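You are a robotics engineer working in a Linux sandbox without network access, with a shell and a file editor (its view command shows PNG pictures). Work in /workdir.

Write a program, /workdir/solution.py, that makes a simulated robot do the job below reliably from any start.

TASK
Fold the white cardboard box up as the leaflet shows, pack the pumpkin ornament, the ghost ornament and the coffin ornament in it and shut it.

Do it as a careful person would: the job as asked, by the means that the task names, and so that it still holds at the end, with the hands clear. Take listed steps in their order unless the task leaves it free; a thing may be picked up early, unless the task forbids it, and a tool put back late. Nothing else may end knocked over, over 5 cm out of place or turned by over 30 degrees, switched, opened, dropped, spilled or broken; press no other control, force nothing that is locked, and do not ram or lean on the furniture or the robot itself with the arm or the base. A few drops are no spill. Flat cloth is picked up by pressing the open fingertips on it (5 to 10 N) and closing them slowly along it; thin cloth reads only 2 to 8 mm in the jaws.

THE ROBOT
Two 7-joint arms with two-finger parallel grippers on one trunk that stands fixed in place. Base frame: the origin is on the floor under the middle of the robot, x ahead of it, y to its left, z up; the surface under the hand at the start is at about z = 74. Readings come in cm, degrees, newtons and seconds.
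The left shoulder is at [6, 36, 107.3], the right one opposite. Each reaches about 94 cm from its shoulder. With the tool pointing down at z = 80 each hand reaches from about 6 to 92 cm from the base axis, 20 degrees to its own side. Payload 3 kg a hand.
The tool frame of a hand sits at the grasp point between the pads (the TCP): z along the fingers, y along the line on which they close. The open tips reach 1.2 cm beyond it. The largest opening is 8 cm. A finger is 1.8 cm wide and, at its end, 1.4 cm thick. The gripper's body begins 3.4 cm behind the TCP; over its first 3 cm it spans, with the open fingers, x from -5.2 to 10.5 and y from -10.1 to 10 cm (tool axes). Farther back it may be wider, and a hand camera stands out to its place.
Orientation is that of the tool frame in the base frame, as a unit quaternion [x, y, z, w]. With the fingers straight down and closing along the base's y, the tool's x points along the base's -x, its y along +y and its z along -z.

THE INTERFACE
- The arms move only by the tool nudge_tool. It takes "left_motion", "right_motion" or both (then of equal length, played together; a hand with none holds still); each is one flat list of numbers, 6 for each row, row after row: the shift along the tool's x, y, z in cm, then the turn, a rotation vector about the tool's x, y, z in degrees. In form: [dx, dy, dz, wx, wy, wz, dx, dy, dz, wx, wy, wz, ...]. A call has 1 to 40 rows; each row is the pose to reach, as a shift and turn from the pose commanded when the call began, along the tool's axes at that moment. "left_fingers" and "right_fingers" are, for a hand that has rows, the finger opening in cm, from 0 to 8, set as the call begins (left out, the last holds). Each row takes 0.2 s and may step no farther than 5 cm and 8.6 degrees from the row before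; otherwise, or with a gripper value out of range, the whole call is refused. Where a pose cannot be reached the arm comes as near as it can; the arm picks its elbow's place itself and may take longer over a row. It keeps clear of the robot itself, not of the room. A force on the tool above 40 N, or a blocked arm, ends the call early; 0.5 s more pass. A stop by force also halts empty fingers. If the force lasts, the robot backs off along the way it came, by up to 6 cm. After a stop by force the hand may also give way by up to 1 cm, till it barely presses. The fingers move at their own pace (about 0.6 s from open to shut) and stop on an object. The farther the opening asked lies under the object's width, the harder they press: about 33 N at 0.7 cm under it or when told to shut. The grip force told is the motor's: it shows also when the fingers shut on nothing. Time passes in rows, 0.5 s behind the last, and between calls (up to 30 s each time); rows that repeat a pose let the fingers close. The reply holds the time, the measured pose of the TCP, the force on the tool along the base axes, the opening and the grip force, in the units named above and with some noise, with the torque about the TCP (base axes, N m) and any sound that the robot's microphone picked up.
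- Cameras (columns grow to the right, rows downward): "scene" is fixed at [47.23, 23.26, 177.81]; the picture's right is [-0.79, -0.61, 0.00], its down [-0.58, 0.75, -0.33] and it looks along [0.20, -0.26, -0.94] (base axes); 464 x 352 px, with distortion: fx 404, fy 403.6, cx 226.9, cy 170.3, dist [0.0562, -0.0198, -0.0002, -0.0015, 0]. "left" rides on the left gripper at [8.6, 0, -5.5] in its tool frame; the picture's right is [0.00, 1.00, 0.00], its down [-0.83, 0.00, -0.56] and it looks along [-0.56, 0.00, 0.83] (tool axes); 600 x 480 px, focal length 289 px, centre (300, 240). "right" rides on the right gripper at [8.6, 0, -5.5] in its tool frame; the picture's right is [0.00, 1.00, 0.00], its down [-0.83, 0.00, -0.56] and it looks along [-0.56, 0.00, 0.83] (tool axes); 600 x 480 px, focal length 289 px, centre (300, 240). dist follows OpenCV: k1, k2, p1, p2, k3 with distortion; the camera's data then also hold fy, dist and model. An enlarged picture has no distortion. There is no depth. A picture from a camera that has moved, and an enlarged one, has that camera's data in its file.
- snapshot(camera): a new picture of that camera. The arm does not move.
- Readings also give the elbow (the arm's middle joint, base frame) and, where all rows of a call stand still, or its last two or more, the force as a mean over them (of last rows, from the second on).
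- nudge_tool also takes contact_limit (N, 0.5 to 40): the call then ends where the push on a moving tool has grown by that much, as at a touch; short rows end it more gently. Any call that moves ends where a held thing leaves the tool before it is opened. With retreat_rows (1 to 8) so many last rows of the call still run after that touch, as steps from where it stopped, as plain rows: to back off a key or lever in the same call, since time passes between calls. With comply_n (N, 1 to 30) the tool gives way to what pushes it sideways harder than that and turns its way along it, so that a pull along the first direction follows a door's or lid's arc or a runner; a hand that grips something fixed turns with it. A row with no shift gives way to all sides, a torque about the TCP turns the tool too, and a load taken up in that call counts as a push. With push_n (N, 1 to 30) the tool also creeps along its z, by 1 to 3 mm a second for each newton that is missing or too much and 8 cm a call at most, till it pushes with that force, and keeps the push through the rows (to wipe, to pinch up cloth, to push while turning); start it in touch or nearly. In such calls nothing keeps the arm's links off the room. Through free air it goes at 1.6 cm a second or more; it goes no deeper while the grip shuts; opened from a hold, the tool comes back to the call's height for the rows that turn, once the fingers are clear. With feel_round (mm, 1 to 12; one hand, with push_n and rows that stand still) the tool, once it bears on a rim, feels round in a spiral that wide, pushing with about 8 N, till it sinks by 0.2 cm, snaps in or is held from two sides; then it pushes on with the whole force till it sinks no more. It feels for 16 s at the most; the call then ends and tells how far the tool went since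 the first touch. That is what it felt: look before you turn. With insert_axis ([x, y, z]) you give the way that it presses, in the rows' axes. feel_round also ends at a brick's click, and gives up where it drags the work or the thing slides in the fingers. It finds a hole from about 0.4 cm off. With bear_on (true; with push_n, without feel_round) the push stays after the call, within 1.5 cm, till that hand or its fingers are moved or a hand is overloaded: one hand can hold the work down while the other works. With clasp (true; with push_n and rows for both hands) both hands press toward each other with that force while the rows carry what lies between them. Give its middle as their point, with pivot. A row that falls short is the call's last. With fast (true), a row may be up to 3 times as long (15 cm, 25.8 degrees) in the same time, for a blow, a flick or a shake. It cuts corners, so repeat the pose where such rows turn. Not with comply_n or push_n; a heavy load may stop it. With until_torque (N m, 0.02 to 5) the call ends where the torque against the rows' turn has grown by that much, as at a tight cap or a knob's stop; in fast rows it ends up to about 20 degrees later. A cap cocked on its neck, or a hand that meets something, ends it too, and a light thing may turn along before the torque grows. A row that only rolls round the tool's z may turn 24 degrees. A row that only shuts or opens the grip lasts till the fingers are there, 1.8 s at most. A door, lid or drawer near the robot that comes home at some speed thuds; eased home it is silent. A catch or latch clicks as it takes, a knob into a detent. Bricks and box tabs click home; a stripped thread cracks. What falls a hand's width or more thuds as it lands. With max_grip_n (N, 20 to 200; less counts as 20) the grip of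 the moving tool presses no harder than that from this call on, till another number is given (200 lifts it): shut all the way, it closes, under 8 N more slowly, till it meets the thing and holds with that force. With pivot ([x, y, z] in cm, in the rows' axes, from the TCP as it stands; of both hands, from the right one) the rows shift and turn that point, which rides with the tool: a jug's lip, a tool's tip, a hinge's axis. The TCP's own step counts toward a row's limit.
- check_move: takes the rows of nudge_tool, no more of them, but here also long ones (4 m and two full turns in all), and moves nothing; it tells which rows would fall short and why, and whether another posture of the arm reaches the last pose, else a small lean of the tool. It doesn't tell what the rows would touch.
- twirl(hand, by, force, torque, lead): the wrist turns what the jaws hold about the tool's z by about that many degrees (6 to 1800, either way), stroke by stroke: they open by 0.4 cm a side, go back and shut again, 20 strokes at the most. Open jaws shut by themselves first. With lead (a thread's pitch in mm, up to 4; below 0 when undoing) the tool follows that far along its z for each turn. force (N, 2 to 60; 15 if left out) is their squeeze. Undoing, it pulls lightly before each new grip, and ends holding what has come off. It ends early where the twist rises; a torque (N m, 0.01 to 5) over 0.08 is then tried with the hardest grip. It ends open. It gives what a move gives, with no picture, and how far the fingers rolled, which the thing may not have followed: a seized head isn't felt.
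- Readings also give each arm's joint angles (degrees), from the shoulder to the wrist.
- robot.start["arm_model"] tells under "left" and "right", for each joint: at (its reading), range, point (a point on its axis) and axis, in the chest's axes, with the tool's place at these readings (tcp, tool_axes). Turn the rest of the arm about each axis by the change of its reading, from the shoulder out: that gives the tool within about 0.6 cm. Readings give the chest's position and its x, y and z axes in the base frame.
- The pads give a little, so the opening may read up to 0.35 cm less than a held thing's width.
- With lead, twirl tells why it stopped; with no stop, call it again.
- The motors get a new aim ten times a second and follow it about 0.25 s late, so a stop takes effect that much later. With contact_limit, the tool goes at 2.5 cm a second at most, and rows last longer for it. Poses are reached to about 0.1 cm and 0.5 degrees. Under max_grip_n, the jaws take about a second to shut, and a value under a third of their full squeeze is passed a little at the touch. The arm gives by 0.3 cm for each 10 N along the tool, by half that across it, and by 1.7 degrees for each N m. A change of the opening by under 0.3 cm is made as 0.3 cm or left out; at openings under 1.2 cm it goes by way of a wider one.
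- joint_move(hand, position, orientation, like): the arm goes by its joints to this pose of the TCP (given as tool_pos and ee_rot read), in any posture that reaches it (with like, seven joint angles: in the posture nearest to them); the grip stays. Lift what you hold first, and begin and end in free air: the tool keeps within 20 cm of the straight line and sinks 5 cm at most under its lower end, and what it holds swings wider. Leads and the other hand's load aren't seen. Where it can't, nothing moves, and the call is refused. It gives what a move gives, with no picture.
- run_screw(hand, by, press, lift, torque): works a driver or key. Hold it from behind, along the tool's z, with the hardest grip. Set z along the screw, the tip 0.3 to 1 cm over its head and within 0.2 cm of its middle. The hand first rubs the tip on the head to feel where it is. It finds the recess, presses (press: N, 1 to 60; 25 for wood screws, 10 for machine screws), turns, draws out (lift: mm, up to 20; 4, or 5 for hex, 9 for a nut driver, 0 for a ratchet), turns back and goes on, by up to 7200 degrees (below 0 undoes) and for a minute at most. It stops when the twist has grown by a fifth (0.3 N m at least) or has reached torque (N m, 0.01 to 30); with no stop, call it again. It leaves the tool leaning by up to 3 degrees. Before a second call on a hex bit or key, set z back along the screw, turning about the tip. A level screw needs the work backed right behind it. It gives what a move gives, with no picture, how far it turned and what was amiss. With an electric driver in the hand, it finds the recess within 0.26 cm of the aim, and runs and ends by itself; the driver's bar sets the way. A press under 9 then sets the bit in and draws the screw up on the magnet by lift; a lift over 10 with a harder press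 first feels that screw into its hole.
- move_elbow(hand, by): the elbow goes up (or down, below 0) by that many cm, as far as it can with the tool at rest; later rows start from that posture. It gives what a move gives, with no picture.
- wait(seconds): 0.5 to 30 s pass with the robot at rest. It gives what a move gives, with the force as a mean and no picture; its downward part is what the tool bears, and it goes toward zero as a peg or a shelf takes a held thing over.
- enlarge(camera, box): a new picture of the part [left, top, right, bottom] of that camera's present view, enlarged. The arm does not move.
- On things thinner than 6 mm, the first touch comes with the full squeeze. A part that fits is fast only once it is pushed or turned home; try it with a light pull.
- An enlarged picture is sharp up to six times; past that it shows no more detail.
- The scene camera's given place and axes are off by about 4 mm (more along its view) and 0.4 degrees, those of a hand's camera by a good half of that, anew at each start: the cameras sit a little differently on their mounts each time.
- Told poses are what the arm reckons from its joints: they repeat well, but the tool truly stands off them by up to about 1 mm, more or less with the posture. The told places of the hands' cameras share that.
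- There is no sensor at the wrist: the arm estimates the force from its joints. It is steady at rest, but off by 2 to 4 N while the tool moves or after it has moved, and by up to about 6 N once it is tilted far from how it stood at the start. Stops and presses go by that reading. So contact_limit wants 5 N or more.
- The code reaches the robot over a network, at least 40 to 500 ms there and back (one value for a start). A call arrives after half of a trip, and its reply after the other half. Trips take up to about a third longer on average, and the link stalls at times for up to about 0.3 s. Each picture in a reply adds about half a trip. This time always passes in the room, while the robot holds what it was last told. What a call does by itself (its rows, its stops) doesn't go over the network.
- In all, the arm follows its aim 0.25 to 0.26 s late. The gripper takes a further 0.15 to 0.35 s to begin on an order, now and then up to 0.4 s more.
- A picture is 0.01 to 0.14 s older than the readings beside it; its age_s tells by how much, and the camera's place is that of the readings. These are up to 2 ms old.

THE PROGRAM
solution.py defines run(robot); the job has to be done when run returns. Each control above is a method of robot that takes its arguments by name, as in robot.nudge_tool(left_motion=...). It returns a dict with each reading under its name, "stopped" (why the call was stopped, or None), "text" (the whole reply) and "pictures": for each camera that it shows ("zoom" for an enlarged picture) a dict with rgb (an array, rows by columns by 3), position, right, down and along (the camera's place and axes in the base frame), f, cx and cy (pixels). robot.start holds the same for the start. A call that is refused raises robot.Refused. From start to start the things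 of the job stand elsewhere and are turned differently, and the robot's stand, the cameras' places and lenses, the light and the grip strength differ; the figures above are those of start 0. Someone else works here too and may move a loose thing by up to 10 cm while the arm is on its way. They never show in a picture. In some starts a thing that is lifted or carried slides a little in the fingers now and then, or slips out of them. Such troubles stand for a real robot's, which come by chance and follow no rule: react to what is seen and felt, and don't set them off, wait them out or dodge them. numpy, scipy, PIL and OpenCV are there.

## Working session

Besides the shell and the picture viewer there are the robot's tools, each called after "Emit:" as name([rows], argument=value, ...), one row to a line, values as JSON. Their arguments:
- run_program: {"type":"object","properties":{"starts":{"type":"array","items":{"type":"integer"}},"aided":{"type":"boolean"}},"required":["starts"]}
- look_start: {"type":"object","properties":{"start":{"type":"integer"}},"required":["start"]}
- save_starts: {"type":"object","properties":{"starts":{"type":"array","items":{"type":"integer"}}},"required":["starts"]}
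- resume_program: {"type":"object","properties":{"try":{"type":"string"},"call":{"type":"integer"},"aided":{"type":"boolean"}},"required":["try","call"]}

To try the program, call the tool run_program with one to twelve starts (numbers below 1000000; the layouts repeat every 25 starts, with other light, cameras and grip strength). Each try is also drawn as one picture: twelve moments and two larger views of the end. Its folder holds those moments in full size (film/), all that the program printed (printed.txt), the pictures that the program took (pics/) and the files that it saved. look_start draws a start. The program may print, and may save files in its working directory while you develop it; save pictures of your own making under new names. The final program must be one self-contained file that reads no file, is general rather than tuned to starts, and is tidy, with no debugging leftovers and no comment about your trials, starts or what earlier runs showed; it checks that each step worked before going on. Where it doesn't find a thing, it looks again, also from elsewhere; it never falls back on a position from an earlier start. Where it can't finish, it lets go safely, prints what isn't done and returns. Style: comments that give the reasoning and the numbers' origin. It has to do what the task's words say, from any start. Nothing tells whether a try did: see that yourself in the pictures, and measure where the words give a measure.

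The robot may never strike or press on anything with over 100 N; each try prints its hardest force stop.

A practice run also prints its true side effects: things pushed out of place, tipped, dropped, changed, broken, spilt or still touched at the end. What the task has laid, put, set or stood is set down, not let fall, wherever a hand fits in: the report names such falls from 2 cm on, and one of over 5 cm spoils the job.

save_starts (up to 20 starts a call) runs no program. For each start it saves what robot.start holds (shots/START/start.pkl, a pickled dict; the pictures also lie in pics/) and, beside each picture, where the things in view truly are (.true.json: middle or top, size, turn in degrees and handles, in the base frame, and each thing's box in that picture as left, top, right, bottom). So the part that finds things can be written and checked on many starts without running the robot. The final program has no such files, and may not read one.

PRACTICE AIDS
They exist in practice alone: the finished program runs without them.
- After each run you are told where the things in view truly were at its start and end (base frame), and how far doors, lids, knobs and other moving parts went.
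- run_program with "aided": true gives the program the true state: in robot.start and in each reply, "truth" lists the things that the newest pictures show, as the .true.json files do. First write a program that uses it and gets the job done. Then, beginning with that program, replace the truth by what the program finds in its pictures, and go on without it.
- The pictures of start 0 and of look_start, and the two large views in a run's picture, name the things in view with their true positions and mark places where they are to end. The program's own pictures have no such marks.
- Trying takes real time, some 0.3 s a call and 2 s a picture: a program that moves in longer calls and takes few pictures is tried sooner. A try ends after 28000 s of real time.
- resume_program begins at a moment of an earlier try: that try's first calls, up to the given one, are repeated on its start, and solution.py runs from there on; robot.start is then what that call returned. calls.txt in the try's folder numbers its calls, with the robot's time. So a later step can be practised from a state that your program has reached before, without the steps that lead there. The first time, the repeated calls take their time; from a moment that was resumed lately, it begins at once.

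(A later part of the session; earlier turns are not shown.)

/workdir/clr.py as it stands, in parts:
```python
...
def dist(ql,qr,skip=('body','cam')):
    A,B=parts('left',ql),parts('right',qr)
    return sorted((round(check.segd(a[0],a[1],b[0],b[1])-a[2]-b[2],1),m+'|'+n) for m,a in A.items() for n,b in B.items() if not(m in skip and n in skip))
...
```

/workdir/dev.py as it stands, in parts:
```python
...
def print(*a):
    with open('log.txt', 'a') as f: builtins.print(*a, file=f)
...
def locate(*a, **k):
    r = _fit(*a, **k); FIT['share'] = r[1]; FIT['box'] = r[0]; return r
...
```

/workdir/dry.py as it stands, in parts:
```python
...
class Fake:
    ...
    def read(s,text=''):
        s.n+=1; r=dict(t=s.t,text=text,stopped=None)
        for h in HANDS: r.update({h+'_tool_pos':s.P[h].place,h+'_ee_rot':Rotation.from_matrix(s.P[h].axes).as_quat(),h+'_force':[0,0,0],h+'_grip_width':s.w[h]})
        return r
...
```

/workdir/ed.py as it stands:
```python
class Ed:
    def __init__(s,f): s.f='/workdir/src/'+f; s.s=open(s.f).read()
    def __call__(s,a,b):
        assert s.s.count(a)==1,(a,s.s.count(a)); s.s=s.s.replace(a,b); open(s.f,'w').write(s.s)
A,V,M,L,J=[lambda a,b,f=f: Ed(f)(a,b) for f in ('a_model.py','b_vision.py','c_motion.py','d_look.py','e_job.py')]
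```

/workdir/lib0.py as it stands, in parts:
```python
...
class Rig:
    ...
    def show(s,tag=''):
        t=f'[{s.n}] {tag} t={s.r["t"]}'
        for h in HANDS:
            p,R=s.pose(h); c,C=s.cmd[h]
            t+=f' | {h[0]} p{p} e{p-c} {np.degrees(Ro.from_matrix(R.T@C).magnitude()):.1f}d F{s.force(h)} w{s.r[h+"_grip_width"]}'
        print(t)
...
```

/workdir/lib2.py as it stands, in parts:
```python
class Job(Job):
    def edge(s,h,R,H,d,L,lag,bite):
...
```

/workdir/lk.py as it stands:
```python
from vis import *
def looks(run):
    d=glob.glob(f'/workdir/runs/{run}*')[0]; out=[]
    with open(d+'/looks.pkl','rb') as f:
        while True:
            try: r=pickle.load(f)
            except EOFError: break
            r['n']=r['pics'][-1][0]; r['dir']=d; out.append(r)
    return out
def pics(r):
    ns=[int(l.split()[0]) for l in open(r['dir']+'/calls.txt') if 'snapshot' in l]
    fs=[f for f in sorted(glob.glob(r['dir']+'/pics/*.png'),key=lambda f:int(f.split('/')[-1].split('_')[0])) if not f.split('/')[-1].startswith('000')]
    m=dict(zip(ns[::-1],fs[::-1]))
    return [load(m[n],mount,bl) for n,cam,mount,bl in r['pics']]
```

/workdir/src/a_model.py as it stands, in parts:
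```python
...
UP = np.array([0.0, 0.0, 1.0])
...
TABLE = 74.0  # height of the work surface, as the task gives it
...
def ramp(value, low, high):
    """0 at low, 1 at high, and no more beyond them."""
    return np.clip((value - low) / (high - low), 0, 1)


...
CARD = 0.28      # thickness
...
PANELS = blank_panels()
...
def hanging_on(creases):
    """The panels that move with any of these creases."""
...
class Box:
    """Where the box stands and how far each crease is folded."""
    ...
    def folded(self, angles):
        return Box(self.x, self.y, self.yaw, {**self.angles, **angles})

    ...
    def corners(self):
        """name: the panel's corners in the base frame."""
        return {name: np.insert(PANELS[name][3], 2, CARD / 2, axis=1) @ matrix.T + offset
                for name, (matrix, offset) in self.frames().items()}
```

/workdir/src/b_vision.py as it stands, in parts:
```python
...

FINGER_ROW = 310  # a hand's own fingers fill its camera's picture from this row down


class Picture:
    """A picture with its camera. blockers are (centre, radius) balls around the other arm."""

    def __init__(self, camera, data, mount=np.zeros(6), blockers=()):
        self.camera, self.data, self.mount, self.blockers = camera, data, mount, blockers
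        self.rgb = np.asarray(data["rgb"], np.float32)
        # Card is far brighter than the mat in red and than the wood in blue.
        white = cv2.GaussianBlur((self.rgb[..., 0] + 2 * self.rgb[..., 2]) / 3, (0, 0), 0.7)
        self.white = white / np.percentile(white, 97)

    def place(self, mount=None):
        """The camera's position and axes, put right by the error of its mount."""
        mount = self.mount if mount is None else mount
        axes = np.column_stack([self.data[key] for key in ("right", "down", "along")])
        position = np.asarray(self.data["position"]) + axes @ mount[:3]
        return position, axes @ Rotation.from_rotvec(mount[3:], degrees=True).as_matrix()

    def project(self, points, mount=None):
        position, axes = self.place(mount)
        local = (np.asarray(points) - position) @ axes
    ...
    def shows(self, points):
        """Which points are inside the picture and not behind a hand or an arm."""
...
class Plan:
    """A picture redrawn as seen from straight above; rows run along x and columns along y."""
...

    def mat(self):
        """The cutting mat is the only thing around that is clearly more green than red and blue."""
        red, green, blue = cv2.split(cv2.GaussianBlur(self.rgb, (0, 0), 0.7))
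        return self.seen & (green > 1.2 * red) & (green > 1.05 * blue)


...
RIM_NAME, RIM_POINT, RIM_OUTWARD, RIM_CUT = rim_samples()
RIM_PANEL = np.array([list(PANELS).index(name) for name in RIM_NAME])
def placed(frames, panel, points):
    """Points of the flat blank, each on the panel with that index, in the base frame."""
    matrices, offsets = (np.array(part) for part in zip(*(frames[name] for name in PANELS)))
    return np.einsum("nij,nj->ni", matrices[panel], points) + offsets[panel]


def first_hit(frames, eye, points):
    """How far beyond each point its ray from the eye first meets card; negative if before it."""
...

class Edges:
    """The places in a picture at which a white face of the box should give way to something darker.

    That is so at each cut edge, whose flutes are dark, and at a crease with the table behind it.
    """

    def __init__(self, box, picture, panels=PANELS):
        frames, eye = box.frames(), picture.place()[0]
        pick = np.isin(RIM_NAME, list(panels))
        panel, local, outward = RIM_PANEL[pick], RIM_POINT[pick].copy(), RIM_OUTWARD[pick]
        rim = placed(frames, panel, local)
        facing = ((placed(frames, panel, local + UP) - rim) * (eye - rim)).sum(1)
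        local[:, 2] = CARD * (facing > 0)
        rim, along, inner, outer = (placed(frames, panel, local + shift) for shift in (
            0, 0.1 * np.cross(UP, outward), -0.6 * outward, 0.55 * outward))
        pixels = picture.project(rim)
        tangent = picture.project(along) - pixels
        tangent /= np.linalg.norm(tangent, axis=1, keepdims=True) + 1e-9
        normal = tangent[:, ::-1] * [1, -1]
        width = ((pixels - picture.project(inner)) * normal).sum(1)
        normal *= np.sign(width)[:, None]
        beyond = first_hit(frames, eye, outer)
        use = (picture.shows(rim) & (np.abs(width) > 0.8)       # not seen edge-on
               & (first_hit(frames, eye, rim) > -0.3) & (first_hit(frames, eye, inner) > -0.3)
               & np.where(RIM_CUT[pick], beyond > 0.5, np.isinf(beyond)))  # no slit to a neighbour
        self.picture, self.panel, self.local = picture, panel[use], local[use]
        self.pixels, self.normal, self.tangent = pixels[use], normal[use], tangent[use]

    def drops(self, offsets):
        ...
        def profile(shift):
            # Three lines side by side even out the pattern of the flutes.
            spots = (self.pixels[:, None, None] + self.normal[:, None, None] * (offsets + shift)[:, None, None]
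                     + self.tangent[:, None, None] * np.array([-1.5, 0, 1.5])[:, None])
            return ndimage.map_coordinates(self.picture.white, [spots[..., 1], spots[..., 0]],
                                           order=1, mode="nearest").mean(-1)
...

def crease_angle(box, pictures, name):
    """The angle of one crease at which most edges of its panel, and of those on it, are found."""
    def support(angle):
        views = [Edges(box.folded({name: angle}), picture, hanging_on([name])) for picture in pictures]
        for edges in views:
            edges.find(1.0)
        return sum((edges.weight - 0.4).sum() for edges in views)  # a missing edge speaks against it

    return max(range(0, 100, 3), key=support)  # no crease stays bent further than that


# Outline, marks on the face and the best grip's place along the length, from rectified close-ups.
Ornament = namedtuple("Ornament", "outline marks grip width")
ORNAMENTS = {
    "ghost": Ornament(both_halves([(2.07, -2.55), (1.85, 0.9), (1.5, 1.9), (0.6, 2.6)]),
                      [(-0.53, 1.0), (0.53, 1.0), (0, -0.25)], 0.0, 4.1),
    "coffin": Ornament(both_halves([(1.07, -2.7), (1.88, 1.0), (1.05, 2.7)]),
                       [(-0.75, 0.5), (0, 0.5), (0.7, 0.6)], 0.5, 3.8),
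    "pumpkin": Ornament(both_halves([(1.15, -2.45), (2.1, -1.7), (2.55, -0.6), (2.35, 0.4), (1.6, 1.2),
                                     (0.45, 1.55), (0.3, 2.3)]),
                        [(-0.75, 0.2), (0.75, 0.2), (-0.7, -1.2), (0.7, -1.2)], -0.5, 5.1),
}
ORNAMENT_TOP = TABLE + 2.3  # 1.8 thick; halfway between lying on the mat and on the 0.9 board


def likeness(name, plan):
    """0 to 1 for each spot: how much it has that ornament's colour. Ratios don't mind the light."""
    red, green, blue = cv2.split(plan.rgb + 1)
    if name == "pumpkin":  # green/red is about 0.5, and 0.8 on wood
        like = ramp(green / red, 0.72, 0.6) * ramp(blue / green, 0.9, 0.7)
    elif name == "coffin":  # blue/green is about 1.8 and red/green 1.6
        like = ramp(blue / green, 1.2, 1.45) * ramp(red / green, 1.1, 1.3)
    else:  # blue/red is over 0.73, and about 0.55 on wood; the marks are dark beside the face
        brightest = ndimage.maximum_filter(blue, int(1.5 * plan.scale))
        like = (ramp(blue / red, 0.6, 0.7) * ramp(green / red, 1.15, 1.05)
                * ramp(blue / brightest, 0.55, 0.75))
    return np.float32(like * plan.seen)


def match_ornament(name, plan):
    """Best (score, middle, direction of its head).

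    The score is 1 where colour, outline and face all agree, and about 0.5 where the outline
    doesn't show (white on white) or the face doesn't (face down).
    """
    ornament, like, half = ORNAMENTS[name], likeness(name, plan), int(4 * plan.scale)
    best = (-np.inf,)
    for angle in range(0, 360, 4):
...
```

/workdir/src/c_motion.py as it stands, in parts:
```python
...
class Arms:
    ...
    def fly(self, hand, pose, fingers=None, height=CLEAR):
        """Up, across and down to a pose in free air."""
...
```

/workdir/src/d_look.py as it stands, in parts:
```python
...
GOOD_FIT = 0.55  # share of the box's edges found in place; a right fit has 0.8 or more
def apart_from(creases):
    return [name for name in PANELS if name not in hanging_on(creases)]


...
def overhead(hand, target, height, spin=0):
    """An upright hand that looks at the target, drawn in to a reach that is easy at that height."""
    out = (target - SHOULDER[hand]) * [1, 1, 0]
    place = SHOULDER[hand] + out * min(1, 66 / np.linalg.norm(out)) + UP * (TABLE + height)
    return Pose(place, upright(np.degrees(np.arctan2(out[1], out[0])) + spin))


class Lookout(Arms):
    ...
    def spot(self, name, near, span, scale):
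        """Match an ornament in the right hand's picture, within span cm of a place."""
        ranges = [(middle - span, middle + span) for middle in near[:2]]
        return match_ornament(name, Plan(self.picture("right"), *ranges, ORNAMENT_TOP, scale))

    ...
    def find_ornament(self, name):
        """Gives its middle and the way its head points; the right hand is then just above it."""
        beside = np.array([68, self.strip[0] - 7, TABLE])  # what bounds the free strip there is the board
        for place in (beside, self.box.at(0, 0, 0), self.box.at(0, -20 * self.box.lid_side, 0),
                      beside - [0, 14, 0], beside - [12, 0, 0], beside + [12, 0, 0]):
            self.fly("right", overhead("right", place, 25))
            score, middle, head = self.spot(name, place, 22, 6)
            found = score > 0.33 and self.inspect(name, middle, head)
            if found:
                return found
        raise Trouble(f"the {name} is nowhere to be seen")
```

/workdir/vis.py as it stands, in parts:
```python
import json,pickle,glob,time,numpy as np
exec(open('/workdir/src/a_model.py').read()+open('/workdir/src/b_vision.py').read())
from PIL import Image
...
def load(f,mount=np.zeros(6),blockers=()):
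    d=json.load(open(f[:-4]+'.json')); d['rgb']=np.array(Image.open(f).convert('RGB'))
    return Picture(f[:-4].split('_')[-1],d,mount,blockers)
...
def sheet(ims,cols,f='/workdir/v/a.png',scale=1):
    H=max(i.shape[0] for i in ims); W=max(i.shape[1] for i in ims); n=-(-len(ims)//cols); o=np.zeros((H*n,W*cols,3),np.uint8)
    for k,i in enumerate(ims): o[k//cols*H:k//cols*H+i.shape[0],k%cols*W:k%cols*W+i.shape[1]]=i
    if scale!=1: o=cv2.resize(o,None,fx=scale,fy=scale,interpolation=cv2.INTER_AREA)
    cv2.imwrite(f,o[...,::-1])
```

```bash
cd /workdir; cat > t10.py <<'E'
from t9 import *
import os
if not os.path.exists('v/cre.pkl'):
  D=[]
  for run in sorted(glob.glob('runs/05[0-4]*')):
    run=run[5:]
    try: R=looks(run)
    except Exception: continue
    for r in R:
        if not r['creases'] or not r['true']: continue
        x,y,yaw,A=r['true']; P=pics(r); box=Box(*r['prior'])
        rough,share=locate(box,P,apart_from(r['creases'])); box=rough if share>GOOD_FIT else box
        if np.hypot(box.x-x,box.y-y)>.6: continue
        r['rough']=(box.x,box.y,box.yaw,box.angles); r['run']=run; D.append(r)
  pickle.dump(D,open('v/cre.pkl','wb'))
D=pickle.load(open('v/cre.pkl','rb'))
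for r in D: r['P']=pics(r)
def ev(f,show=False,**k):
    bad=0; marg=[]; n=0
    for r in D:
        box=Box(*r['rough']); A=r['true'][3]; o=[]
        for c in r['creases']:
            a,S=f(box,r['P'],c,**k); box=box.folded({c:a}); t=A.get(c,-1); d=np.abs(np.arange(0,100,3)-t)
            other=S[d>12].max(); mine=S[d<=12].max(); n+=1; marg.append(mine-other)
            if abs(a-t)>9: bad+=1
            if abs(a-t)>9 or mine-other<2: o.append(f'{c}={a}/{t:.0f}({mine:.0f},{other:.0f})')
        if o and show: print('  ',r['run'],r['n'],len(r['P']),*o)
    print(k,n,'bad',bad,'margin pct',np.percentile(marg,[5,10,25,50]))
if __name__=='__main__':
  for lo,hi,base in ((.03,.12,.4),(.04,.2,.3),(.05,.3,.2)): ev(crease2,lo=lo,hi=hi,base=base,show=hi==.2)
E
time python3 t10.py
```

```text
{'lo': 0.03, 'hi': 0.12, 'base': 0.4} 139 bad 7 margin pct [1.27 3.7  4.55 7.98]
   050_start13 354 2 near wing=0/0(24,22)
   052_start100 530 1 lid=78/93(6,18)
   052_start101 527 1 lid=78/94(6,19)
   052_start113 68 1 near side=84/84(53,52)
   052_start118 272 2 wall top=0/81(71,71) inner wall=0/98(19,19)
   052_start118 547 1 lid=78/94(7,19)
   052_start122 68 1 near side=66/83(50,52)
{'lo': 0.04, 'hi': 0.2, 'base': 0.3} 139 bad 6 margin pct [1.44 3.35 4.44 7.12]
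{'lo': 0.05, 'hi': 0.3, 'base': 0.2} 139 bad 5 margin pct [1.83 2.62 4.32 7.21]
real	1m6.008s
user	1m4.503s
sys	0m0.775s
```

```bash
cd /workdir; cat > t11.py <<'E'
from t10 import *
def crease3(box,pictures,name,lo=.04,hi=.2,base=.3,th=5):
    family=hanging_on([name]); pick=np.isin(RIM_NAME,family)
    # cut edges, and creases sharply bent
    sharp=RIM_CUT.copy()
    for child in family[1:]:
        if box.angles.get(child,0)>45:
            _,point,axis,_=PANELS[child]
            sharp|=(RIM_NAME==child)&(np.abs(np.cross(RIM_POINT[:,:2]-point,axis))<0.01)
    pick&=sharp
    panel,local,ahead=RIM_PANEL[pick],RIM_POINT[pick]+UP*CARD/2,0.1*np.cross(UP,RIM_OUTWARD[pick])
    S=np.zeros(34)
    for p in pictures:
        if not hasattr(p,'lg'): p.lg=cv2.GaussianBlur(np.log(p.rgb+15),(0,0),0.7)
        taken=np.zeros(p.white.shape,np.float32)
        for n,c in box.corners().items():
            if n not in family: cv2.polylines(taken,[np.int32(np.clip(p.project(c),-5000,5000)*16)],True,1,th,shift=4)
        for i,angle in enumerate(range(0,100,3)):
            frames=box.folded({name:angle}).frames(); rim=placed(frames,panel,local); along=placed(frames,panel,local+ahead)
            px=p.project(rim); t=p.project(along)-px; L=np.linalg.norm(t,axis=1,keepdims=True); t=t/(L+1e-9); nrm=t[:,::-1]*[1,-1]
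            use=p.shows(rim)&(first_hit(frames,p.place()[0],rim)>-0.5)&(cv2.remap(taken,np.float32(px[None]),None,cv2.INTER_NEAREST)[0]==0)
            sp=px[:,None,None]+nrm[:,None,None]*np.arange(-3,3.1,1)[:,None,None]+t[:,None,None]*np.array([-1.5,0,1.5])[:,None]
            prof=cv2.remap(p.lg,np.float32(sp.reshape(len(px),-1,2)),None,cv2.INTER_LINEAR).reshape(len(px),7,3,3).mean(2)
            c=np.abs(np.diff(prof,axis=1)).max(axis=(1,2))
            S[i]+=((ramp(c,lo,hi)-base)*use).sum()
    return (3*int(np.argmax(S)),S)
for th in (0,4,7): ev(crease3,th=max(th,1),show=True)
E
time python3 t11.py 2>&1 | grep -v Deprec
```

```text
  sharp|=(RIM_NAME==child)&(np.abs(np.cross(RIM_POINT[:,:2]-point,axis))<0.01)
   050_start13 354 2 near wing=0/0(24,22)
   052_start100 530 1 lid=78/93(30,33)
   052_start118 272 2 wall top=0/81(84,84) inner wall=0/98(17,17)
{'th': 1} 139 bad 3 margin pct [3.97 4.72 6.27 9.63]
   050_start13 354 2 near wing=0/0(24,22)
   052_start105 326 1 front wall=78/89(31,-20)
   052_start118 272 2 wall top=0/81(26,26) inner wall=0/98(11,11)
   052_start120 143 2 far side=12/0(88,73)
{'th': 4} 139 bad 4 margin pct [ 4.93  7.93  9.19 11.76]
   052_start100 260 1 front wall=78/90(30,3)
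   052_start101 259 1 front wall=78/90(31,2)
   052_start103 257 1 front wall=78/90(31,-23)
   052_start105 326 1 front wall=78/89(31,-20)
   052_start113 256 1 front wall=78/89(26,-23)
   052_start116 255 1 front wall=78/90(31,-23)
   052_start118 66 1 near side=36/84(30,30)
   052_start118 272 2 wall top=0/81(7,7) inner wall=0/98(6,6)
   052_start120 143 2 near side=42/83(40,40)
   052_start122 255 1 front wall=78/90(31,-18)
   053_start113 255 1 front wall=78/89(29,-24)
   054_start113 257 1 front wall=78/90(28,-24)
{'th': 7} 139 bad 13 margin pct [ 2.66  6.74  9.   11.42]
real	0m40.428s
user	0m39.034s
sys	0m0.836s
```

```bash
cd /workdir; cat > t12.py <<'E'
from lk import *
import re,sys
exec(open('/workdir/src/c_motion.py').read()+open('/workdir/src/d_look.py').read())
def orn_looks(run):
    d=glob.glob(f'/workdir/runs/{run}*')[0]; out=[]
    L=looks(run); mount=[m for r in L for n,cam,m,bl in r['pics'] if cam=='right'][-1]
    for l in open(d+'/log.txt'):
        m=re.search(r'\[(\d+)\] (ghost|coffin|pumpkin) s(-?\d\.\d+) \[(.*?)\] (-?\d+)(?: \[(.*?)\] (\S+) (\S+))?',l)
        if m and m[6]:
            p=pics(dict(dir=d,pics=[(int(m[1]),'right',mount,())]))[0]
            out.append((int(m[1]),m[2],float(m[3]),np.array(m[6].split(','),float),float(m[7]),p))
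    return out
if __name__=='__main__':
  ims=[]
  for run in ('052_start100','052_start101','052_start116','052_start118'):
    row=[]
    for n,name,s,c,yaw,p in orn_looks(run):
        if not p.shows(c[None])[0] or name=='coffin': continue
        pl=Plan(p,(c[0]-5,c[0]+5),(c[1]-5,c[1]+5),ORNAMENT_TOP,15); r,g,b=pl.rgb[70:80,70:80].reshape(-1,3).mean(0) if name!='pumpkin' else np.percentile(pl.rgb[55:95,55:95].reshape(-1,3),60,axis=0)
        mat=Plan(p,(52,90),(-40,40),TABLE,2); mm=np.median(mat.rgb[mat.mat()],axis=0)
        if name=='pumpkin': print(run[4:],n,name,s,np.array([r,g,b]),f'g/r {g/r:.2f} b/g {b/g:.2f}',mm)
        row.append(np.uint8(pl.rgb))
    ims+=(row[:3]+row[3:][-5:]+[np.zeros((150,150,3),np.uint8)]*8)[:8]
  sheet(ims,8)
E
python3 t12.py
```

```text
start100 444 pumpkin 0.75 [157.46  80.1   38.04] g/r 0.51 b/g 0.47 [ 65.25 100.94  77.42]
start100 448 pumpkin 0.75 [127.12  57.88  21.14] g/r 0.46 b/g 0.37 [63.62 98.79 75.55]
start100 475 pumpkin 0.79 [138.69  70.04  31.31] g/r 0.51 b/g 0.45 [54.26 84.19 63.06]
start101 441 pumpkin 0.54 [189.88  89.07  49.79] g/r 0.47 b/g 0.56 [ 78.78 108.31  85.72]
start101 445 pumpkin 0.68 [172.27  75.43  32.35] g/r 0.44 b/g 0.43 [ 78.5  102.57  82.26]
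start101 472 pumpkin 0.78 [158.33  73.1   34.92] g/r 0.46 b/g 0.48 [59.7  82.69 63.85]
start116 487 pumpkin 0.31 [240.   124.83  53.7 ] g/r 0.52 b/g 0.43 [ 85.   125.04  94.99]
start116 493 pumpkin 0.3 [243.75 125.26  50.02] g/r 0.51 b/g 0.40 [ 87.8  128.52  97.95]
start116 496 pumpkin 0.31 [242.41 125.22  49.93] g/r 0.52 b/g 0.40 [ 86.62 127.48  96.69]
start116 502 pumpkin 0.33 [234.02 122.01  52.7 ] g/r 0.52 b/g 0.43 [ 82.76 121.69  92.14]
start116 506 pumpkin 0.3 [232.23 117.48  48.89] g/r 0.51 b/g 0.42 [ 78.47 116.14  89.46]
start116 538 pumpkin 0.31 [249.27 131.    56.52] g/r 0.53 b/g 0.43 [ 89.92 131.89 100.25]
start116 544 pumpkin 0.3 [246.37 127.61  50.55] g/r 0.52 b/g 0.40 [ 89.09 130.45  99.31]
start116 547 pumpkin 0.3 [238.47 123.27  49.07] g/r 0.52 b/g 0.40 [ 85.29 125.5   95.38]
start116 553 pumpkin 0.33 [243.68 127.93  55.2 ] g/r 0.52 b/g 0.43 [ 87.   127.62  96.78]
start116 557 pumpkin 0.3 [203.42 102.48  41.36] g/r 0.50 b/g 0.40 [ 67.9  100.97  77.42]
start118 445 pumpkin 0.33 [177.7   86.1   40.81] g/r 0.48 b/g 0.47 [67.29 96.72 71.24]
start118 459 pumpkin 0.3 [173.24  82.63  35.56] g/r 0.48 b/g 0.43 [67.88 97.94 72.09]
start118 462 pumpkin 0.5 [201.6  100.1   48.97] g/r 0.50 b/g 0.49 [ 73.97 103.66  77.2 ]
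start118 466 pumpkin 0.6 [123.73  51.7   15.24] g/r 0.42 b/g 0.29 [65.32 88.61 66.69]
start118 493 pumpkin 0.78 [157.87  73.99  31.99] g/r 0.47 b/g 0.43 [65.18 92.84 67.63]
```

View /workdir/v/a.png

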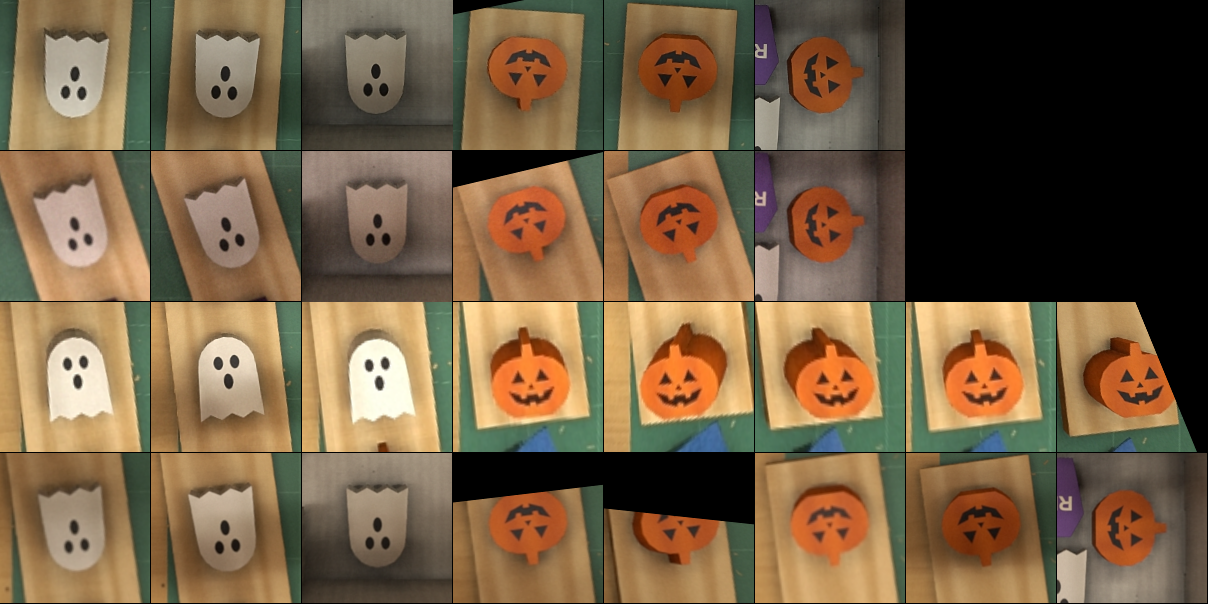

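```bash
cd /workdir; cat > p1.py <<'E'
from ed import *
s=open('src/b_vision.py').read()
a=s.index('def crease_angle'); b=s.index('# Outline, marks on the face')
V(s[a:b],'''def crease_angle(box, pictures, name):
    """The angle of one crease at which most edges of its panel, and of those on it, show.

    A face may be in shade or seen edge-on, so any sharp change of colour counts as an edge.
    """
    family = hanging_on([name])
    sharp = RIM_CUT.copy()
    for child in family[1:]:
        _, point, (x, y), _ = PANELS[child]
        if box.angles.get(child, 0) > 45:
            sharp |= (RIM_NAME == child) & (np.abs((RIM_POINT[:, :2] - point) @ [y, -x]) < 0.01)
    pick = sharp & np.isin(RIM_NAME, family)
    colours = [cv2.GaussianBlur(np.log(picture.rgb + 15), (0, 0), 0.7) for picture in pictures]

    def support(angle):
        frames, total = box.folded({name: angle}).frames(), 0
        rim, along = (placed(frames, RIM_PANEL[pick], RIM_POINT[pick] + UP * CARD / 2 + shift)
                      for shift in (0, 0.1 * np.cross(UP, RIM_OUTWARD[pick])))
        for picture, colour in zip(pictures, colours):
            spots = cross_sections(*edge_axes(picture, rim, along), np.arange(-3, 4))
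            profile = cv2.remap(colour, np.float32(spots.reshape(len(rim), -1, 2)), None, cv2.INTER_LINEAR)
            change = np.abs(np.diff(profile.reshape(*spots.shape[:3], 3).mean(2), axis=1)).max(axis=(1, 2))
            seen = picture.shows(rim) & (first_hit(frames, picture.place()[0], rim) > -0.5)
            # Grain and flutes change by under 4 % a px, edges by 20. A missing edge speaks against the angle.
            total += ((ramp(change, 0.04, 0.2) - 0.3) * seen).sum()
        return total

    best, expected = max(range(0, 100, 3), key=support), box.angles.get(name, 0)  # none stays bent further
    return expected if support(expected) > 0.8 * support(best) - 1 else best


''')
V('''class Edges:
''','''def edge_axes(picture, rim, along):
    """Pixels of points on an edge, and the directions across and along the edge there."""
    pixels = picture.project(rim)
    tangent = picture.project(along) - pixels
    tangent /= np.linalg.norm(tangent, axis=1, keepdims=True) + 1e-9
    return pixels, tangent[:, ::-1] * [1, -1], tangent


def cross_sections(pixels, normal, tangent, offsets):
    """Spots at those offsets across each edge. Three side by side even out the pattern of the flutes."""
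    return (pixels[:, None, None] + normal[:, None, None] * offsets[:, None, None]
            + tangent[:, None, None] * np.array([-1.5, 0, 1.5])[:, None])


class Edges:
''')
V('''        pixels = picture.project(rim)
        tangent = picture.project(along) - pixels
        tangent /= np.linalg.norm(tangent, axis=1, keepdims=True) + 1e-9
        normal = tangent[:, ::-1] * [1, -1]
        width''','''        pixels, normal, tangent = edge_axes(picture, rim, along)
        width''')
V('''            # Three lines side by side even out the pattern of the flutes.
            spots = (self.pixels[:, None, None] + self.normal[:, None, None] * (offsets + shift)[:, None, None]
                     + self.tangent[:, None, None] * np.array([-1.5, 0, 1.5])[:, None])
''','''            spots = cross_sections(self.pixels, self.normal, self.tangent, offsets + shift)
''')
V('''    def mat(self):
        """The cutting mat is the only thing around that is clearly more green than red and blue."""
        red, green, blue = cv2.split(cv2.GaussianBlur(self.rgb, (0, 0), 0.7))
        return self.seen & (green > 1.2 * red) & (green > 1.05 * blue)
''','''    def mat(self):
        return self.seen & is_mat(self.rgb)
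''')
V('''class Picture:
''','''def is_mat(rgb):
    """The cutting mat is the only thing around that is clearly more green than red and blue."""
    red, green, blue = cv2.split(cv2.GaussianBlur(rgb, (0, 0), 0.7))
    return (green > 1.2 * red) & (green > 1.05 * blue)


class Picture:
''')
V('''        self.white = white / np.percentile(white, 97)
''','''        self.white = white / np.percentile(white, 97)

    def balanced(self):
        """The picture without its colour cast, which is judged by the mat."""
        mat = self.rgb[is_mat(self.rgb)]
        if len(mat) < 2000:
            return self
        colour = np.median(mat, axis=0)
        rgb = self.rgb * MAT_COLOUR * colour[1] / colour
        return Picture(self.camera, {**self.data, "rgb": rgb}, self.mount, self.blockers)
''')
V('''picture from this row down
''','''picture from this row down
MAT_COLOUR = np.array([0.67, 1, 0.76])  # the mean of several cameras and lights
''')
s=open('src/b_vision.py').read()
a=s.index('def likeness'); b=s.index('def match_ornament')
V(s[a:b],'''def likeness(name, plan):
    """0 to 1 for each spot: how much it has that ornament's colour. Ratios don't mind the light."""
    red, green, blue = cv2.split(plan.rgb + 1)
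    if name == "coffin":  # blue/green is about 1.8 and red/green 1.6
        return np.float32(ramp(blue / green, 1.2, 1.45) * ramp(red / green, 1.1, 1.3) * plan.seen)
    if name == "pumpkin":  # green/red is about 0.5, and over 0.7 on wood
        like, light = ramp(green / red, 0.68, 0.58) * ramp(blue / green, 0.9, 0.7), red
    else:  # blue/red is over 0.8, and about 0.55 on wood
        like, light = ramp(blue / red, 0.62, 0.72) * ramp(green / red, 1.15, 1.05), blue
    # Their marks and shaded sides have much the same hue, but are far darker than the face.
    brightest = ndimage.maximum_filter(light * (like > 0.5), int(1.5 * plan.scale)) + 1
    return np.float32(like * ramp(light / brightest, 0.6, 0.85) * plan.seen)


''')
L('''Plan(self.picture("right"), *ranges''','''Plan(self.picture("right").balanced(), *ranges''')
L('''            self.fly("right", overhead("right", place, 25))
''','''            self.fly("right", overhead("right", place - [7, 0, 0], 25))  # the camera sees most ahead of the hand
''')
E
python3 p1.py; cat > t13.py <<'E'
from t12 import *
for run in sorted(glob.glob('runs/05[02]*')):
    o=[]
    for n,name,s,c,yaw,p in orn_looks(run[5:]):
        near=np.linalg.norm(p.place()[0]-c)<20; ctr=c if near else np.array([68,-25,0]); span,sc=(8,10) if near else (22,6)
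        sc_,m,h=match_ornament(name,Plan(p.balanced(),*[(k-span,k+span) for k in ctr[:2]],ORNAMENT_TOP,sc))
        e=np.linalg.norm((m-c)[:2]); a=(np.degrees(np.arctan2(h[1],h[0]))-90-yaw+90)%180-90
        o.append(f'{name[0]}{"N" if near else "f"}{sc_:.2f}'+(f'!{e:.1f}' if e>.5 else '')+(f'@{a:.0f}' if abs(a)>6 and e<2 else ''))
    if o: print(run[5:],*o)
E
python3 t13.py
```

```text
050_start0 gf0.91 gN0.90 gf0.00!64.2 cf0.78 cN0.80 cf0.00!62.8 pf0.80 pN0.79 pf0.00!68.7 pf0.33!62.2 pf0.32!61.2 pf0.00!68.7 pN0.81 pf0.00!68.6 pf0.32!62.1 pf0.32!61.1 pf0.00!68.6 pN0.81 pf0.00!68.6
050_start15 gf0.90 gN0.86 gf0.35!18.5 gf0.39!38.0 gf0.39!38.0 gf0.37!18.6 gf0.33!25.5 gf0.33!24.6 gf0.36!23.0 gf0.00!62.5
052_start100 gf0.90 gN0.86 gN0.74 cf0.78 cN0.79 cN0.75 pf0.79 pN0.78 pN0.82
052_start101 gf0.89 gN0.89 gN0.66 cf0.77 cN0.83 cN0.79 pf0.63 pN0.80 pN0.81
052_start103 gf0.89 gN0.88
052_start116 gf0.90 gN0.85 gf0.88 gN0.87 gN0.71 cf0.80 cN0.77 cN0.76 pf0.77 pf0.00!15.0 pf0.76 pf0.78 pf0.23!15.3 pf0.79 pf0.34!14.1 pf0.78 pf0.00!16.4 pf0.76 pf0.77 pf0.21!14.5 pf0.78 pf0.33!14.1
052_start118 gf0.91 gN0.86 gN0.78 cf0.77 cN0.82 cN0.80 pf0.34!26.2 pf0.34!24.3 pf0.00!26.8 pf0.00!6.9 pf0.33!24.9 pf0.79 pN0.79 pN0.80
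```

```bash
cd /workdir; cat clr.py; grep -n "^def \|^[A-Z_]* *=" geo.py; python3 clr.py 052_start122 6 | head -20; python3 clr.py 052_start118 6 | head; sed -n 1,60p dry.py
```

```text
import geo,check,numpy as np,json,sys,glob
np.set_printoptions(precision=1,suppress=True)
def parts(h,q):
    C=geo.arm_caps(h,q); p,R=geo.fk(h,q)
    C['body']=(p+R@[0,-7.5,-6.7],p+R@[0,7.5,-6.7],2.8); C['l7']=(p+R@[0,0,-14],p+R@[0,0,-17],4.4); C['cam']=(p+R@[9,0,-6.6],p+R@[5,0,-8],1.6)
    return C
def dist(ql,qr,skip=('body','cam')):
    A,B=parts('left',ql),parts('right',qr)
    return sorted((round(check.segd(a[0],a[1],b[0],b[1])-a[2]-b[2],1),m+'|'+n) for m,a in A.items() for n,b in B.items() if not(m in skip and n in skip))
if __name__=='__main__':
    for d in sorted(glob.glob(f'runs/{sys.argv[1]}*')):
        best={}
        for l in open(d+'/q.jsonl'):
            n,w,ql,qr,fl,fr,pl,pr=json.loads(l)
            if np.linalg.norm(np.subtract(pl,pr))>45: continue
            k='>'.join(w[:2]); best[k]=min(best.get(k,(99,)),(*dist(ql,qr)[0],n))
        print(d[5:],[(k,*v) for k,v in best.items() if v[0]<float(sys.argv[2])])
2:T=0.28
3:def mir(P): return [(-x,y) for x,y in P][::-1]
4:def sym(P): return P+mir(P)
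5:SIDE=[(7.65,-7.88),(12.55,-7.88),(12.55,7.88),(7.65,7.88)]
6:FEAR=[(8.0,-7.88),(8.0,-13.8),(11.37,-13.8),(12.36,-11.82),(12.36,-7.88)]
7:BEAR=[(8.0,7.88),(12.36,7.88),(12.36,11.45),(11.37,13.43),(8.0,13.43)]
8:WING=[(7.29,13.7),(8.04,13.85),(8.85,14.38),(9.72,15.3),(10.53,16.6),(11.31,18.17),(11.31,26.03),(7.29,27.62)]
10:PANELS={'base':(None,None,None,sym([(7.65,-8.15),(7.65,8.15)])),
21:def panel_tf(A):
28:def panel_pts(A):
31:def boxp(x,y,z): return np.array([(a,b,c) for a in x for b in y for c in z],float)
32:def hand_parts(w):
44:AM=pickle.load(open('/workdir/shots/0/start.pkl','rb'))['arm_model']
45:def fk(h,q,full=False):
53:def ik(h,p,R,q0=None,it=80):
63:def arm_caps(h,q):
052_start122 [('raise_sides>raise_side', np.float64(4.2), 'cam|plate', 49), ('fold_ears>fold_ear', np.float64(4.0), 'cam|l7', 148), ('lock_front_wall>raise_front_wall', np.float64(4.8), 'l7|cam', 233), ('lock_front_wall>roll_front_wall', np.float64(4.8), 'l7|body', 241), ('fold_lid_panels>fold_flap', np.float64(5.5), 'l7|cam', 289), ('fold_lid_panels>fold_wing', np.float64(2.8), 'cam|wrist', 327), ('let_go>let_go', np.float64(3.6), 'cam|wrist', 406)]
052_start118 [('raise_sides>raise_side', np.float64(5.2), 'cam|wrist', 63), ('fold_ears>fold_ear', np.float64(4.0), 'cam|l7', 178), ('lock_front_wall>raise_front_wall', np.float64(5.1), 'cam|l7', 232), ('lock_front_wall>roll_front_wall', np.float64(5.2), 'body|l7', 241), ('let_go>let_go', np.float64(4.7), 'body|l7', 249), ('fold_lid_panels>fold_flap', np.float64(4.6), 'wrist|body', 294), ('fold_lid_panels>fold_wing', np.float64(3.5), 'wrist|cam', 333)]
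import sys,glob,pickle
import check,geo
from vis import truth0
exec(''.join(open(f).read() for f in sorted(glob.glob('/workdir/src/*.py'))))
np.set_printoptions(precision=1,suppress=True,linewidth=200)
import inspect
class Fake:
    class Refused(Exception): pass
    def __init__(s,k):
        s.start=pickle.load(open(f'shots/{k}/start.pkl','rb')); s.t=0; s.n=0; s.issues={}
        s.P={h:Pose(np.array(s.start[h+'_tool_pos']),upright(0)) for h in HANDS}; s.w={h:8 for h in HANDS}; s.q={h:np.array(s.start[h+'_joint angles']) for h in HANDS}
    def read(s,text=''):
        s.n+=1; r=dict(t=s.t,text=text,stopped=None)
        for h in HANDS: r.update({h+'_tool_pos':s.P[h].place,h+'_ee_rot':Rotation.from_matrix(s.P[h].axes).as_quat(),h+'_force':[0,0,0],h+'_grip_width':s.w[h]})
        return r
    def rows(s,h,m):
        p,R=s.P[h]; return [Pose(p+R@r[:3],R@Rotation.from_rotvec(r[3:],degrees=True).as_matrix()) for r in np.reshape(m,(-1,6))]
    def flag(s,kind,v):
        w='<'.join([f.function for f in inspect.stack(0) if f.function in Job.__dict__ or f.function in Lookout.__dict__ or f.function=='park'][:3]); k=(w,kind); s.issues[k]=min(v,s.issues.get(k,99))
    def ik(s,h,P,q):
        q,e=geo.ik(h,*P,q,it=30)
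        if e>.3:
            q2,e2=geo.ik(h,*P,None,it=120)
            if e2<e: q,e=q2,e2
        return q,e
    def nudge_tool(s,**k):
        for h in HANDS:
            if h+'_motion' not in k: continue
            s.w[h]=k.get(h+'_fingers',s.w[h]); assert 0<=s.w[h]<=8; rows=s.rows(h,k[h+'_motion']); assert len(rows)<=40; s.t+=.2*len(rows)+.7
            for i,r in enumerate(rows):
                assert np.linalg.norm(r.place-s.P[h].place)<5 and np.degrees(Rotation.from_matrix(r.axes.T@s.P[h].axes).magnitude())<8.6
                s.P[h]=r
                if i%2 and i<len(rows)-1: continue
                s.q[h],e=s.ik(h,r,s.q[h])
                if e>.3: s.flag('REACH '+h,-e)
                elif s.q[h][3]<36: s.flag('stretch '+h,s.q[h][3])
                H={x:check.placed(s.P[x],s.w[x]) for x in HANDS}
                if np.linalg.norm(s.P['left'].place-s.P['right'].place)<32:
                    d=min((check.cdist(A,B),a+'|'+b) for a,A in H['left'].items() for b,B in H['right'].items())
                    if d[0]<2: s.flag('hands '+d[1],d[0])
                C={x:geo.arm_caps(x,s.q[x]) for x in HANDS}
                d=min(check.segd(a[0],a[1],b[0],b[1])-a[2]-b[2] for a in C['left'].values() for b in C['right'].values())
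                if d<5: s.flag('arms',d)
                for x,o in (HANDS,HANDS[::-1]):
                    for cn,(a,b,rad) in C[o].items():
                        pts=a+(b-a)*np.linspace(0,1,8)[:,None]
                        if np.linalg.norm(pts-s.P[x].place,axis=1).min()>30: continue
                        loc=(pts-s.P[x].place)@s.P[x].axes
                        d=np.linalg.norm(np.maximum(0,np.abs(loc-[0,0,-6.7])-[2.2,10.1,3.3]),axis=1).min()-rad
                        if d<5: s.flag(f'{x} body|{cn}',d)
                for n,A in H[h].items():
                    if n[:3] in('tip','fin'): continue
                    if A[:,2].min()<74.8: s.flag('table '+n,A[:,2].min()-74)
                    if A[:,2].min()<80 and JOB.box:
                        for m,B in JOB.box.corners().items():
                            d=check.cdist(A,B)
                            if d<.3: s.flag(f'{n}|{m}',d)
        return s.read()
    def wait(s,seconds): s.t+=seconds; return s.read()
    def joint_move(s,hand,like,**k): s.t+=2; s.q[hand]=geo.ik(hand,*s.P[hand],like,200)[0]; return s.read()
```

```bash
cd /workdir; sed -n 45,75p geo.py; cat > t14.py <<'E'
from clr import *
for run,ns in (('052_start122',(326,327,338,339,403,468)),('052_start118',(333,334,335,345,346))):
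  for l in open(f'runs/{run}/q.jsonl'):
    n,w,ql,qr,fl,fr,pl,pr=json.loads(l)
    if n in ns: print(n,w[2:],np.round(ql).astype(int),np.round(qr).astype(int),np.array(pl),np.array(fl),[(float(a),b) for a,b in dist(ql,qr)[:3]])
E
python3 t14.py
```

```text
def fk(h,q,full=False):
    m=AM[h]; R=np.eye(3); t=np.zeros(3); pts=[];axs=[]
    for i in range(7):
        p=np.array(m['point'][i])+[0,0,107.3]; a=np.array(m['axis'][i])
        pts.append(R@p+t); axs.append(R@a)
        Q=rot(a,q[i]-m['at'][i]); t=R@(p-Q@p)+t; R=R@Q
    p=R@(np.array(m['tcp'])+[0,0,107.3])+t; U,_,V=np.linalg.svd(np.array(m['tool_axes']).T); Rt=R@U@V
    return (p,Rt,np.array(pts),np.array(axs)) if full else (p,Rt)
def ik(h,p,R,q0=None,it=80):
    m=AM[h]; q=np.array(m['at'] if q0 is None else q0,float); lo,hi=np.array(m['range']).T
    for k in range(it):
        pc,Rc,pts,axs=fk(h,q,True)
        e=np.r_[p-pc,20*Ro.from_matrix(R@Rc.T).as_rotvec()]
        if np.linalg.norm(e)<.02: break
        J=np.vstack([np.cross(axs,pc-pts).T,20*axs.T])
        d=np.degrees(J.T@np.linalg.solve(J@J.T+4*np.eye(6),e)); d*=min(1,15/np.abs(d).max())
        q=np.clip(q+d,lo,hi)
    return q,np.linalg.norm(e)
def arm_caps(h,q):
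    p,R,pts,axs=fk(h,q,True); E,Wc=pts[3],pts[4]; f=unit(axs[4]); f=f*np.sign(f@(Wc-E)); a6=unit(axs[5])*(1 if h=='right' else -1)
    o=Wc-38.4*f; top=p-R[:,2]*20.7
    return {'fore':(o,o+f*13,6),'plate':(Wc-f*17+a6*6.5,Wc+a6*7.2,3.2),'wrist':(Wc-a6*1,Wc+a6*5.5,5),'l6':(top+R[:,2]*3,top-R[:,2]*4,4.8),'upper':(pts[0],E,6.5)}
326 [] [-10  21  25 141  42  19  64] [28 61 16 79 46 24 83] [51.4 21.7 80.6] [ 0.8 -3.8 -1.7] [(3.8, 'cam|wrist'), (5.4, 'cam|plate'), (7.6, 'wrist|wrist')]
327 ['bend_inward'] [ -8  23  23 137  39  21  67] [28 61 16 79 46 24 83] [53.6 21.2 80.5] [-0.5 -2.9 -2.2] [(2.8, 'cam|wrist'), (4.5, 'cam|plate'), (6.5, 'wrist|wrist')]
338 ['bend_inward'] [-11  30  27 139  43  12  60] [28 61 16 79 46 24 83] [50.9 21.1 75.8] [-2.3 -2.5 -0.8] [(5.6, 'wrist|wrist'), (5.9, 'plate|wrist'), (6.3, 'wrist|plate')]
339 ['bend_inward'] [-10  32  24 129  30  19  71] [28 61 16 79 46 24 83] [57.5 21.1 77.5] [-0.4 -2.2  1.6] [(4.2, 'cam|l7'), (4.6, 'l7|cam'), (4.7, 'wrist|wrist')]
403 ['bend_inward'] [ -7  31  21 130  34  20  69] [28 61 16 80 46 24 83] [57.  21.1 77.8] [-2.2 -2.2  0.4] [(4.5, 'cam|l7'), (4.6, 'wrist|wrist'), (4.9, 'l7|cam')]
468 ['bend_inward'] [ -6  30  20 130  35  20  68] [28 61 16 80 46 24 83] [57.  21.  77.9] [ 2.5 -3.7 -0.7] [(4.5, 'cam|l7'), (4.5, 'wrist|wrist'), (4.9, 'cam|wrist')]
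333 ['bend_inward'] [33 50 -3 95 74 36 59] [ 13  28  16 129  41  19  78] [63.8 -2.8 75.8] [-3.1  0.3 27.8] [(3.5, 'wrist|cam'), (6.4, 'plate|cam'), (7.2, 'l7|cam')]
334 ['bend_inward'] [33 50 -3 95 74 36 59] [ 12  34  18 127  43  15  75] [63.8 -2.8 75.8] [-3.1  0.4 27.9] [(5.9, 'wrist|cam'), (6.8, 'cam|l7'), (6.8, 'l7|cam')]
335 ['bend_inward'] [33 50 -3 95 74 36 59] [ 12  35  18 126  43  14  74] [63.8 -2.8 75.8] [-3.   0.4 27.9] [(6.5, 'wrist|cam'), (6.6, 'cam|l7'), (6.7, 'wrist|wrist')]
346 ['bend_inward'] [33 50 -3 95 74 36 59] [ 14  27  16 130  43  18  77] [63.9 -2.8 75.8] [-0.2  0.2 27. ] [(3.7, 'wrist|cam'), (6.8, 'plate|cam'), (7.7, 'l7|cam')]
```

```bash
cd /workdir; sed -n 1,22p runs/052_start105/log.txt | cut -c1-160; python3 - <<'E'
import json,numpy as np
np.set_printoptions(precision=2,suppress=True)
for run,rng in (('052_start105',(97,116)),('052_start105',(170,188))):
  print()
  for l in open(f'/workdir/runs/{run}/q.jsonl'):
    n,w,ql,qr,fl,fr,pl,pr=json.loads(l)
    if rng[0]<=n<=rng[1]: print(n,w[-1],pl,fl,pr,fr)
E
```

```text
  [36] look l s0.97 (69.9,8.2,-169) e[ 0.07 -0.02  0.23]
== [36] raise_sides[] t53 strip[-23.25  31.  ]
  [49] look l s0.92 (69.9,8.2,-169) e[0.06 0.   0.25]
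  [59] lift_edge NS=16
  [63] bend_inward NS=84
  [68] look l s0.88 (70.0,8.2,-169) e[0.05 0.07 0.15] NS=84/84
  [87] look l s0.95 (63.5,10.0,-180) e[ 0.07 -0.12  0.22]
  [103] look l s0.90 (63.4,10.1,-180) e[0.04 0.04 0.22]
  [115] lift_edge off[-0.3 -0. ]
  [119] bend_inward off[-0.3 -0. ]
  [124] look l s0.90 (63.2,10.2,-179) e[ 0.07  0.06 -0.06] FS=0/0
Trying to raise the sides: the far side did not stay bent
   at expect < raise_side < raise_sides  {'l': array([38.02, 41.4 , 99.95]), 'r': array([ 38.01, -41.37, 100.03])}
  [158] look l s0.95 (63.2,10.2,-179) e[ 0.1   0.07 -0.06] NS=84/84 FS=0/0
== [158] raise_sides[] t293 strip[-23.25  31.  ]
  [174] look l s0.90 (63.2,10.1,-179) e[ 0.09  0.04 -0.07]
  [184] lift_edge off[-0.2 -0. ] FS=18
  [188] bend_inward off[-0.2 -0. ] FS=83
  [193] look l s0.86 (63.1,10.1,-179) e[0.05 0.02 0.18] FS=83/83
== [201] fold_ears[1] t379
  [214] look r s1.00 (63.0,10.1,-179) e[-0.03  0.04  0.23]
  [220] fold_ear FBE=90

97 hold_down [38.0, 41.39, 100.04] [-0.4, 1.5, -1.2] [63.53, -2.01, 75.79] [-1.1, 0.3, 6.1]
98 hold_down [37.99, 41.39, 100.05] [-0.5, 1.5, -1.2] [63.51, -2.01, 75.77] [2.8, 2.9, 17.0]
99 hold_down [37.97, 41.39, 100.05] [-0.4, 1.5, -1.2] [63.51, -2.02, 75.76] [0.3, 1.9, 23.4]
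100 hold_down [37.94, 41.39, 100.06] [-0.5, 1.5, -1.3] [63.51, -2.02, 75.76] [-0.5, 1.4, 25.7]
101 look_down [63.42, 17.1, 96.04] [0.0, 0.2, -1.9] [63.51, -2.02, 75.76] [-0.5, 1.9, 25.9]
104 bend_inward [74.5, 3.46, 89.98] [0.2, 1.6, -0.8] [63.51, -2.02, 75.76] [-0.4, 1.4, 25.5]
105 bend_inward [74.49, 3.47, 76.74] [-1.1, 2.3, -1.0] [63.51, -2.02, 75.76] [-0.6, 1.8, 26.0]
106 bend_inward [74.52, 3.43, 75.89] [-0.7, 0.9, -0.6] [63.51, -2.02, 75.76] [-0.5, 1.5, 25.8]
107 bend_inward [74.5, 3.43, 75.85] [-1.6, 1.4, 2.9] [63.51, -2.02, 75.76] [-0.2, 1.5, 25.7]
108 bend_inward [78.2, 3.48, 76.35] [-2.0, 1.7, -0.8] [63.51, -2.02, 75.76] [-0.4, 1.5, 26.3]
109 bend_inward [78.24, 3.51, 75.62] [-1.1, 2.5, -0.6] [63.51, -2.02, 75.76] [-0.6, 1.4, 26.0]
110 bend_inward [78.03, 3.48, 75.65] [-0.8, 2.7, -1.7] [63.51, -2.02, 75.76] [-0.6, 1.5, 26.0]
111 bend_inward [77.23, 3.45, 75.77] [5.7, -0.4, -2.1] [63.49, -2.02, 75.76] [-1.3, 1.0, 26.8]
112 bend_inward [77.13, 3.54, 75.75] [7.0, 0.1, -2.2] [63.44, -2.0, 75.77] [-1.5, 1.9, 26.5]
113 bend_inward [77.12, 3.54, 75.75] [7.7, 0.3, -2.3] [63.43, -2.0, 75.77] [-1.3, 2.0, 26.6]
114 bend_inward [75.44, 3.49, 78.91] [0.0, 2.1, -1.7] [63.39, -2.0, 75.77] [-2.1, 1.7, 26.5]
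115 bend_inward [79.34, 3.47, 78.97] [-1.7, 0.7, -2.1] [63.39, -2.0, 75.77] [-2.5, 1.5, 26.9]
116 bend_inward [77.38, 3.45, 75.86] [0.2, 1.3, -0.4] [63.4, -2.0, 75.77] [-1.7, 2.0, 25.7]

170 hold_down [37.94, 41.39, 100.01] [0.1, 0.1, -0.2] [63.34, -1.9, 75.79] [-1.9, 1.4, 21.7]
171 hold_down [37.93, 41.39, 100.01] [0.1, 0.1, -0.2] [63.34, -1.9, 75.79] [-3.4, 0.9, 26.1]
172 look_down [63.03, 17.11, 96.01] [-0.3, 1.0, -1.4] [63.35, -1.9, 75.79] [-3.4, 1.2, 26.4]
175 bend_inward [74.29, 3.6, 90.13] [0.6, 2.7, -1.8] [63.35, -1.9, 75.79] [-4.5, -0.2, 27.0]
176 bend_inward [74.3, 3.63, 76.82] [-0.9, 1.3, -2.3] [63.35, -1.9, 75.79] [-3.4, 0.8, 25.9]
177 bend_inward [74.34, 3.64, 75.97] [0.0, 1.9, -1.4] [63.35, -1.9, 75.79] [-3.3, 0.6, 26.0]
178 bend_inward [74.28, 3.64, 75.85] [0.0, 1.9, 1.7] [63.35, -1.9, 75.79] [-3.4, 0.9, 26.0]
179 bend_inward [78.0, 3.72, 76.43] [-2.7, 1.6, -1.1] [63.35, -1.9, 75.79] [-3.7, 0.7, 26.6]
180 bend_inward [77.95, 3.66, 75.73] [-0.4, 1.6, -1.1] [63.35, -1.9, 75.79] [-3.3, 0.8, 26.1]
181 bend_inward [77.79, 3.69, 75.59] [-0.1, 1.8, -1.1] [63.35, -1.9, 75.79] [-3.3, 0.7, 26.0]
182 bend_inward [77.08, 3.69, 75.7] [8.3, 1.7, -0.7] [63.35, -1.9, 75.79] [-3.8, 0.5, 26.3]
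183 bend_inward [75.62, 3.71, 79.04] [7.4, 2.8, -0.2] [63.32, -1.88, 75.79] [-3.9, 1.7, 26.7]
184 bend_inward [79.2, 3.74, 78.98] [-0.7, 1.0, -1.4] [63.32, -1.88, 75.79] [-3.4, 1.7, 26.0]
185 bend_inward [77.09, 3.68, 75.79] [0.7, 1.9, -1.8] [63.32, -1.88, 75.79] [-3.5, 1.5, 26.3]
186 bend_inward [69.22, 3.51, 78.21] [4.2, 1.5, 8.2] [63.32, -1.88, 75.79] [-3.5, 1.9, 26.3]
188 bend_inward [74.46, 3.63, 81.46] [-1.9, 1.9, -0.8] [63.33, -1.88, 75.79] [-3.7, 1.6, 26.8]
```

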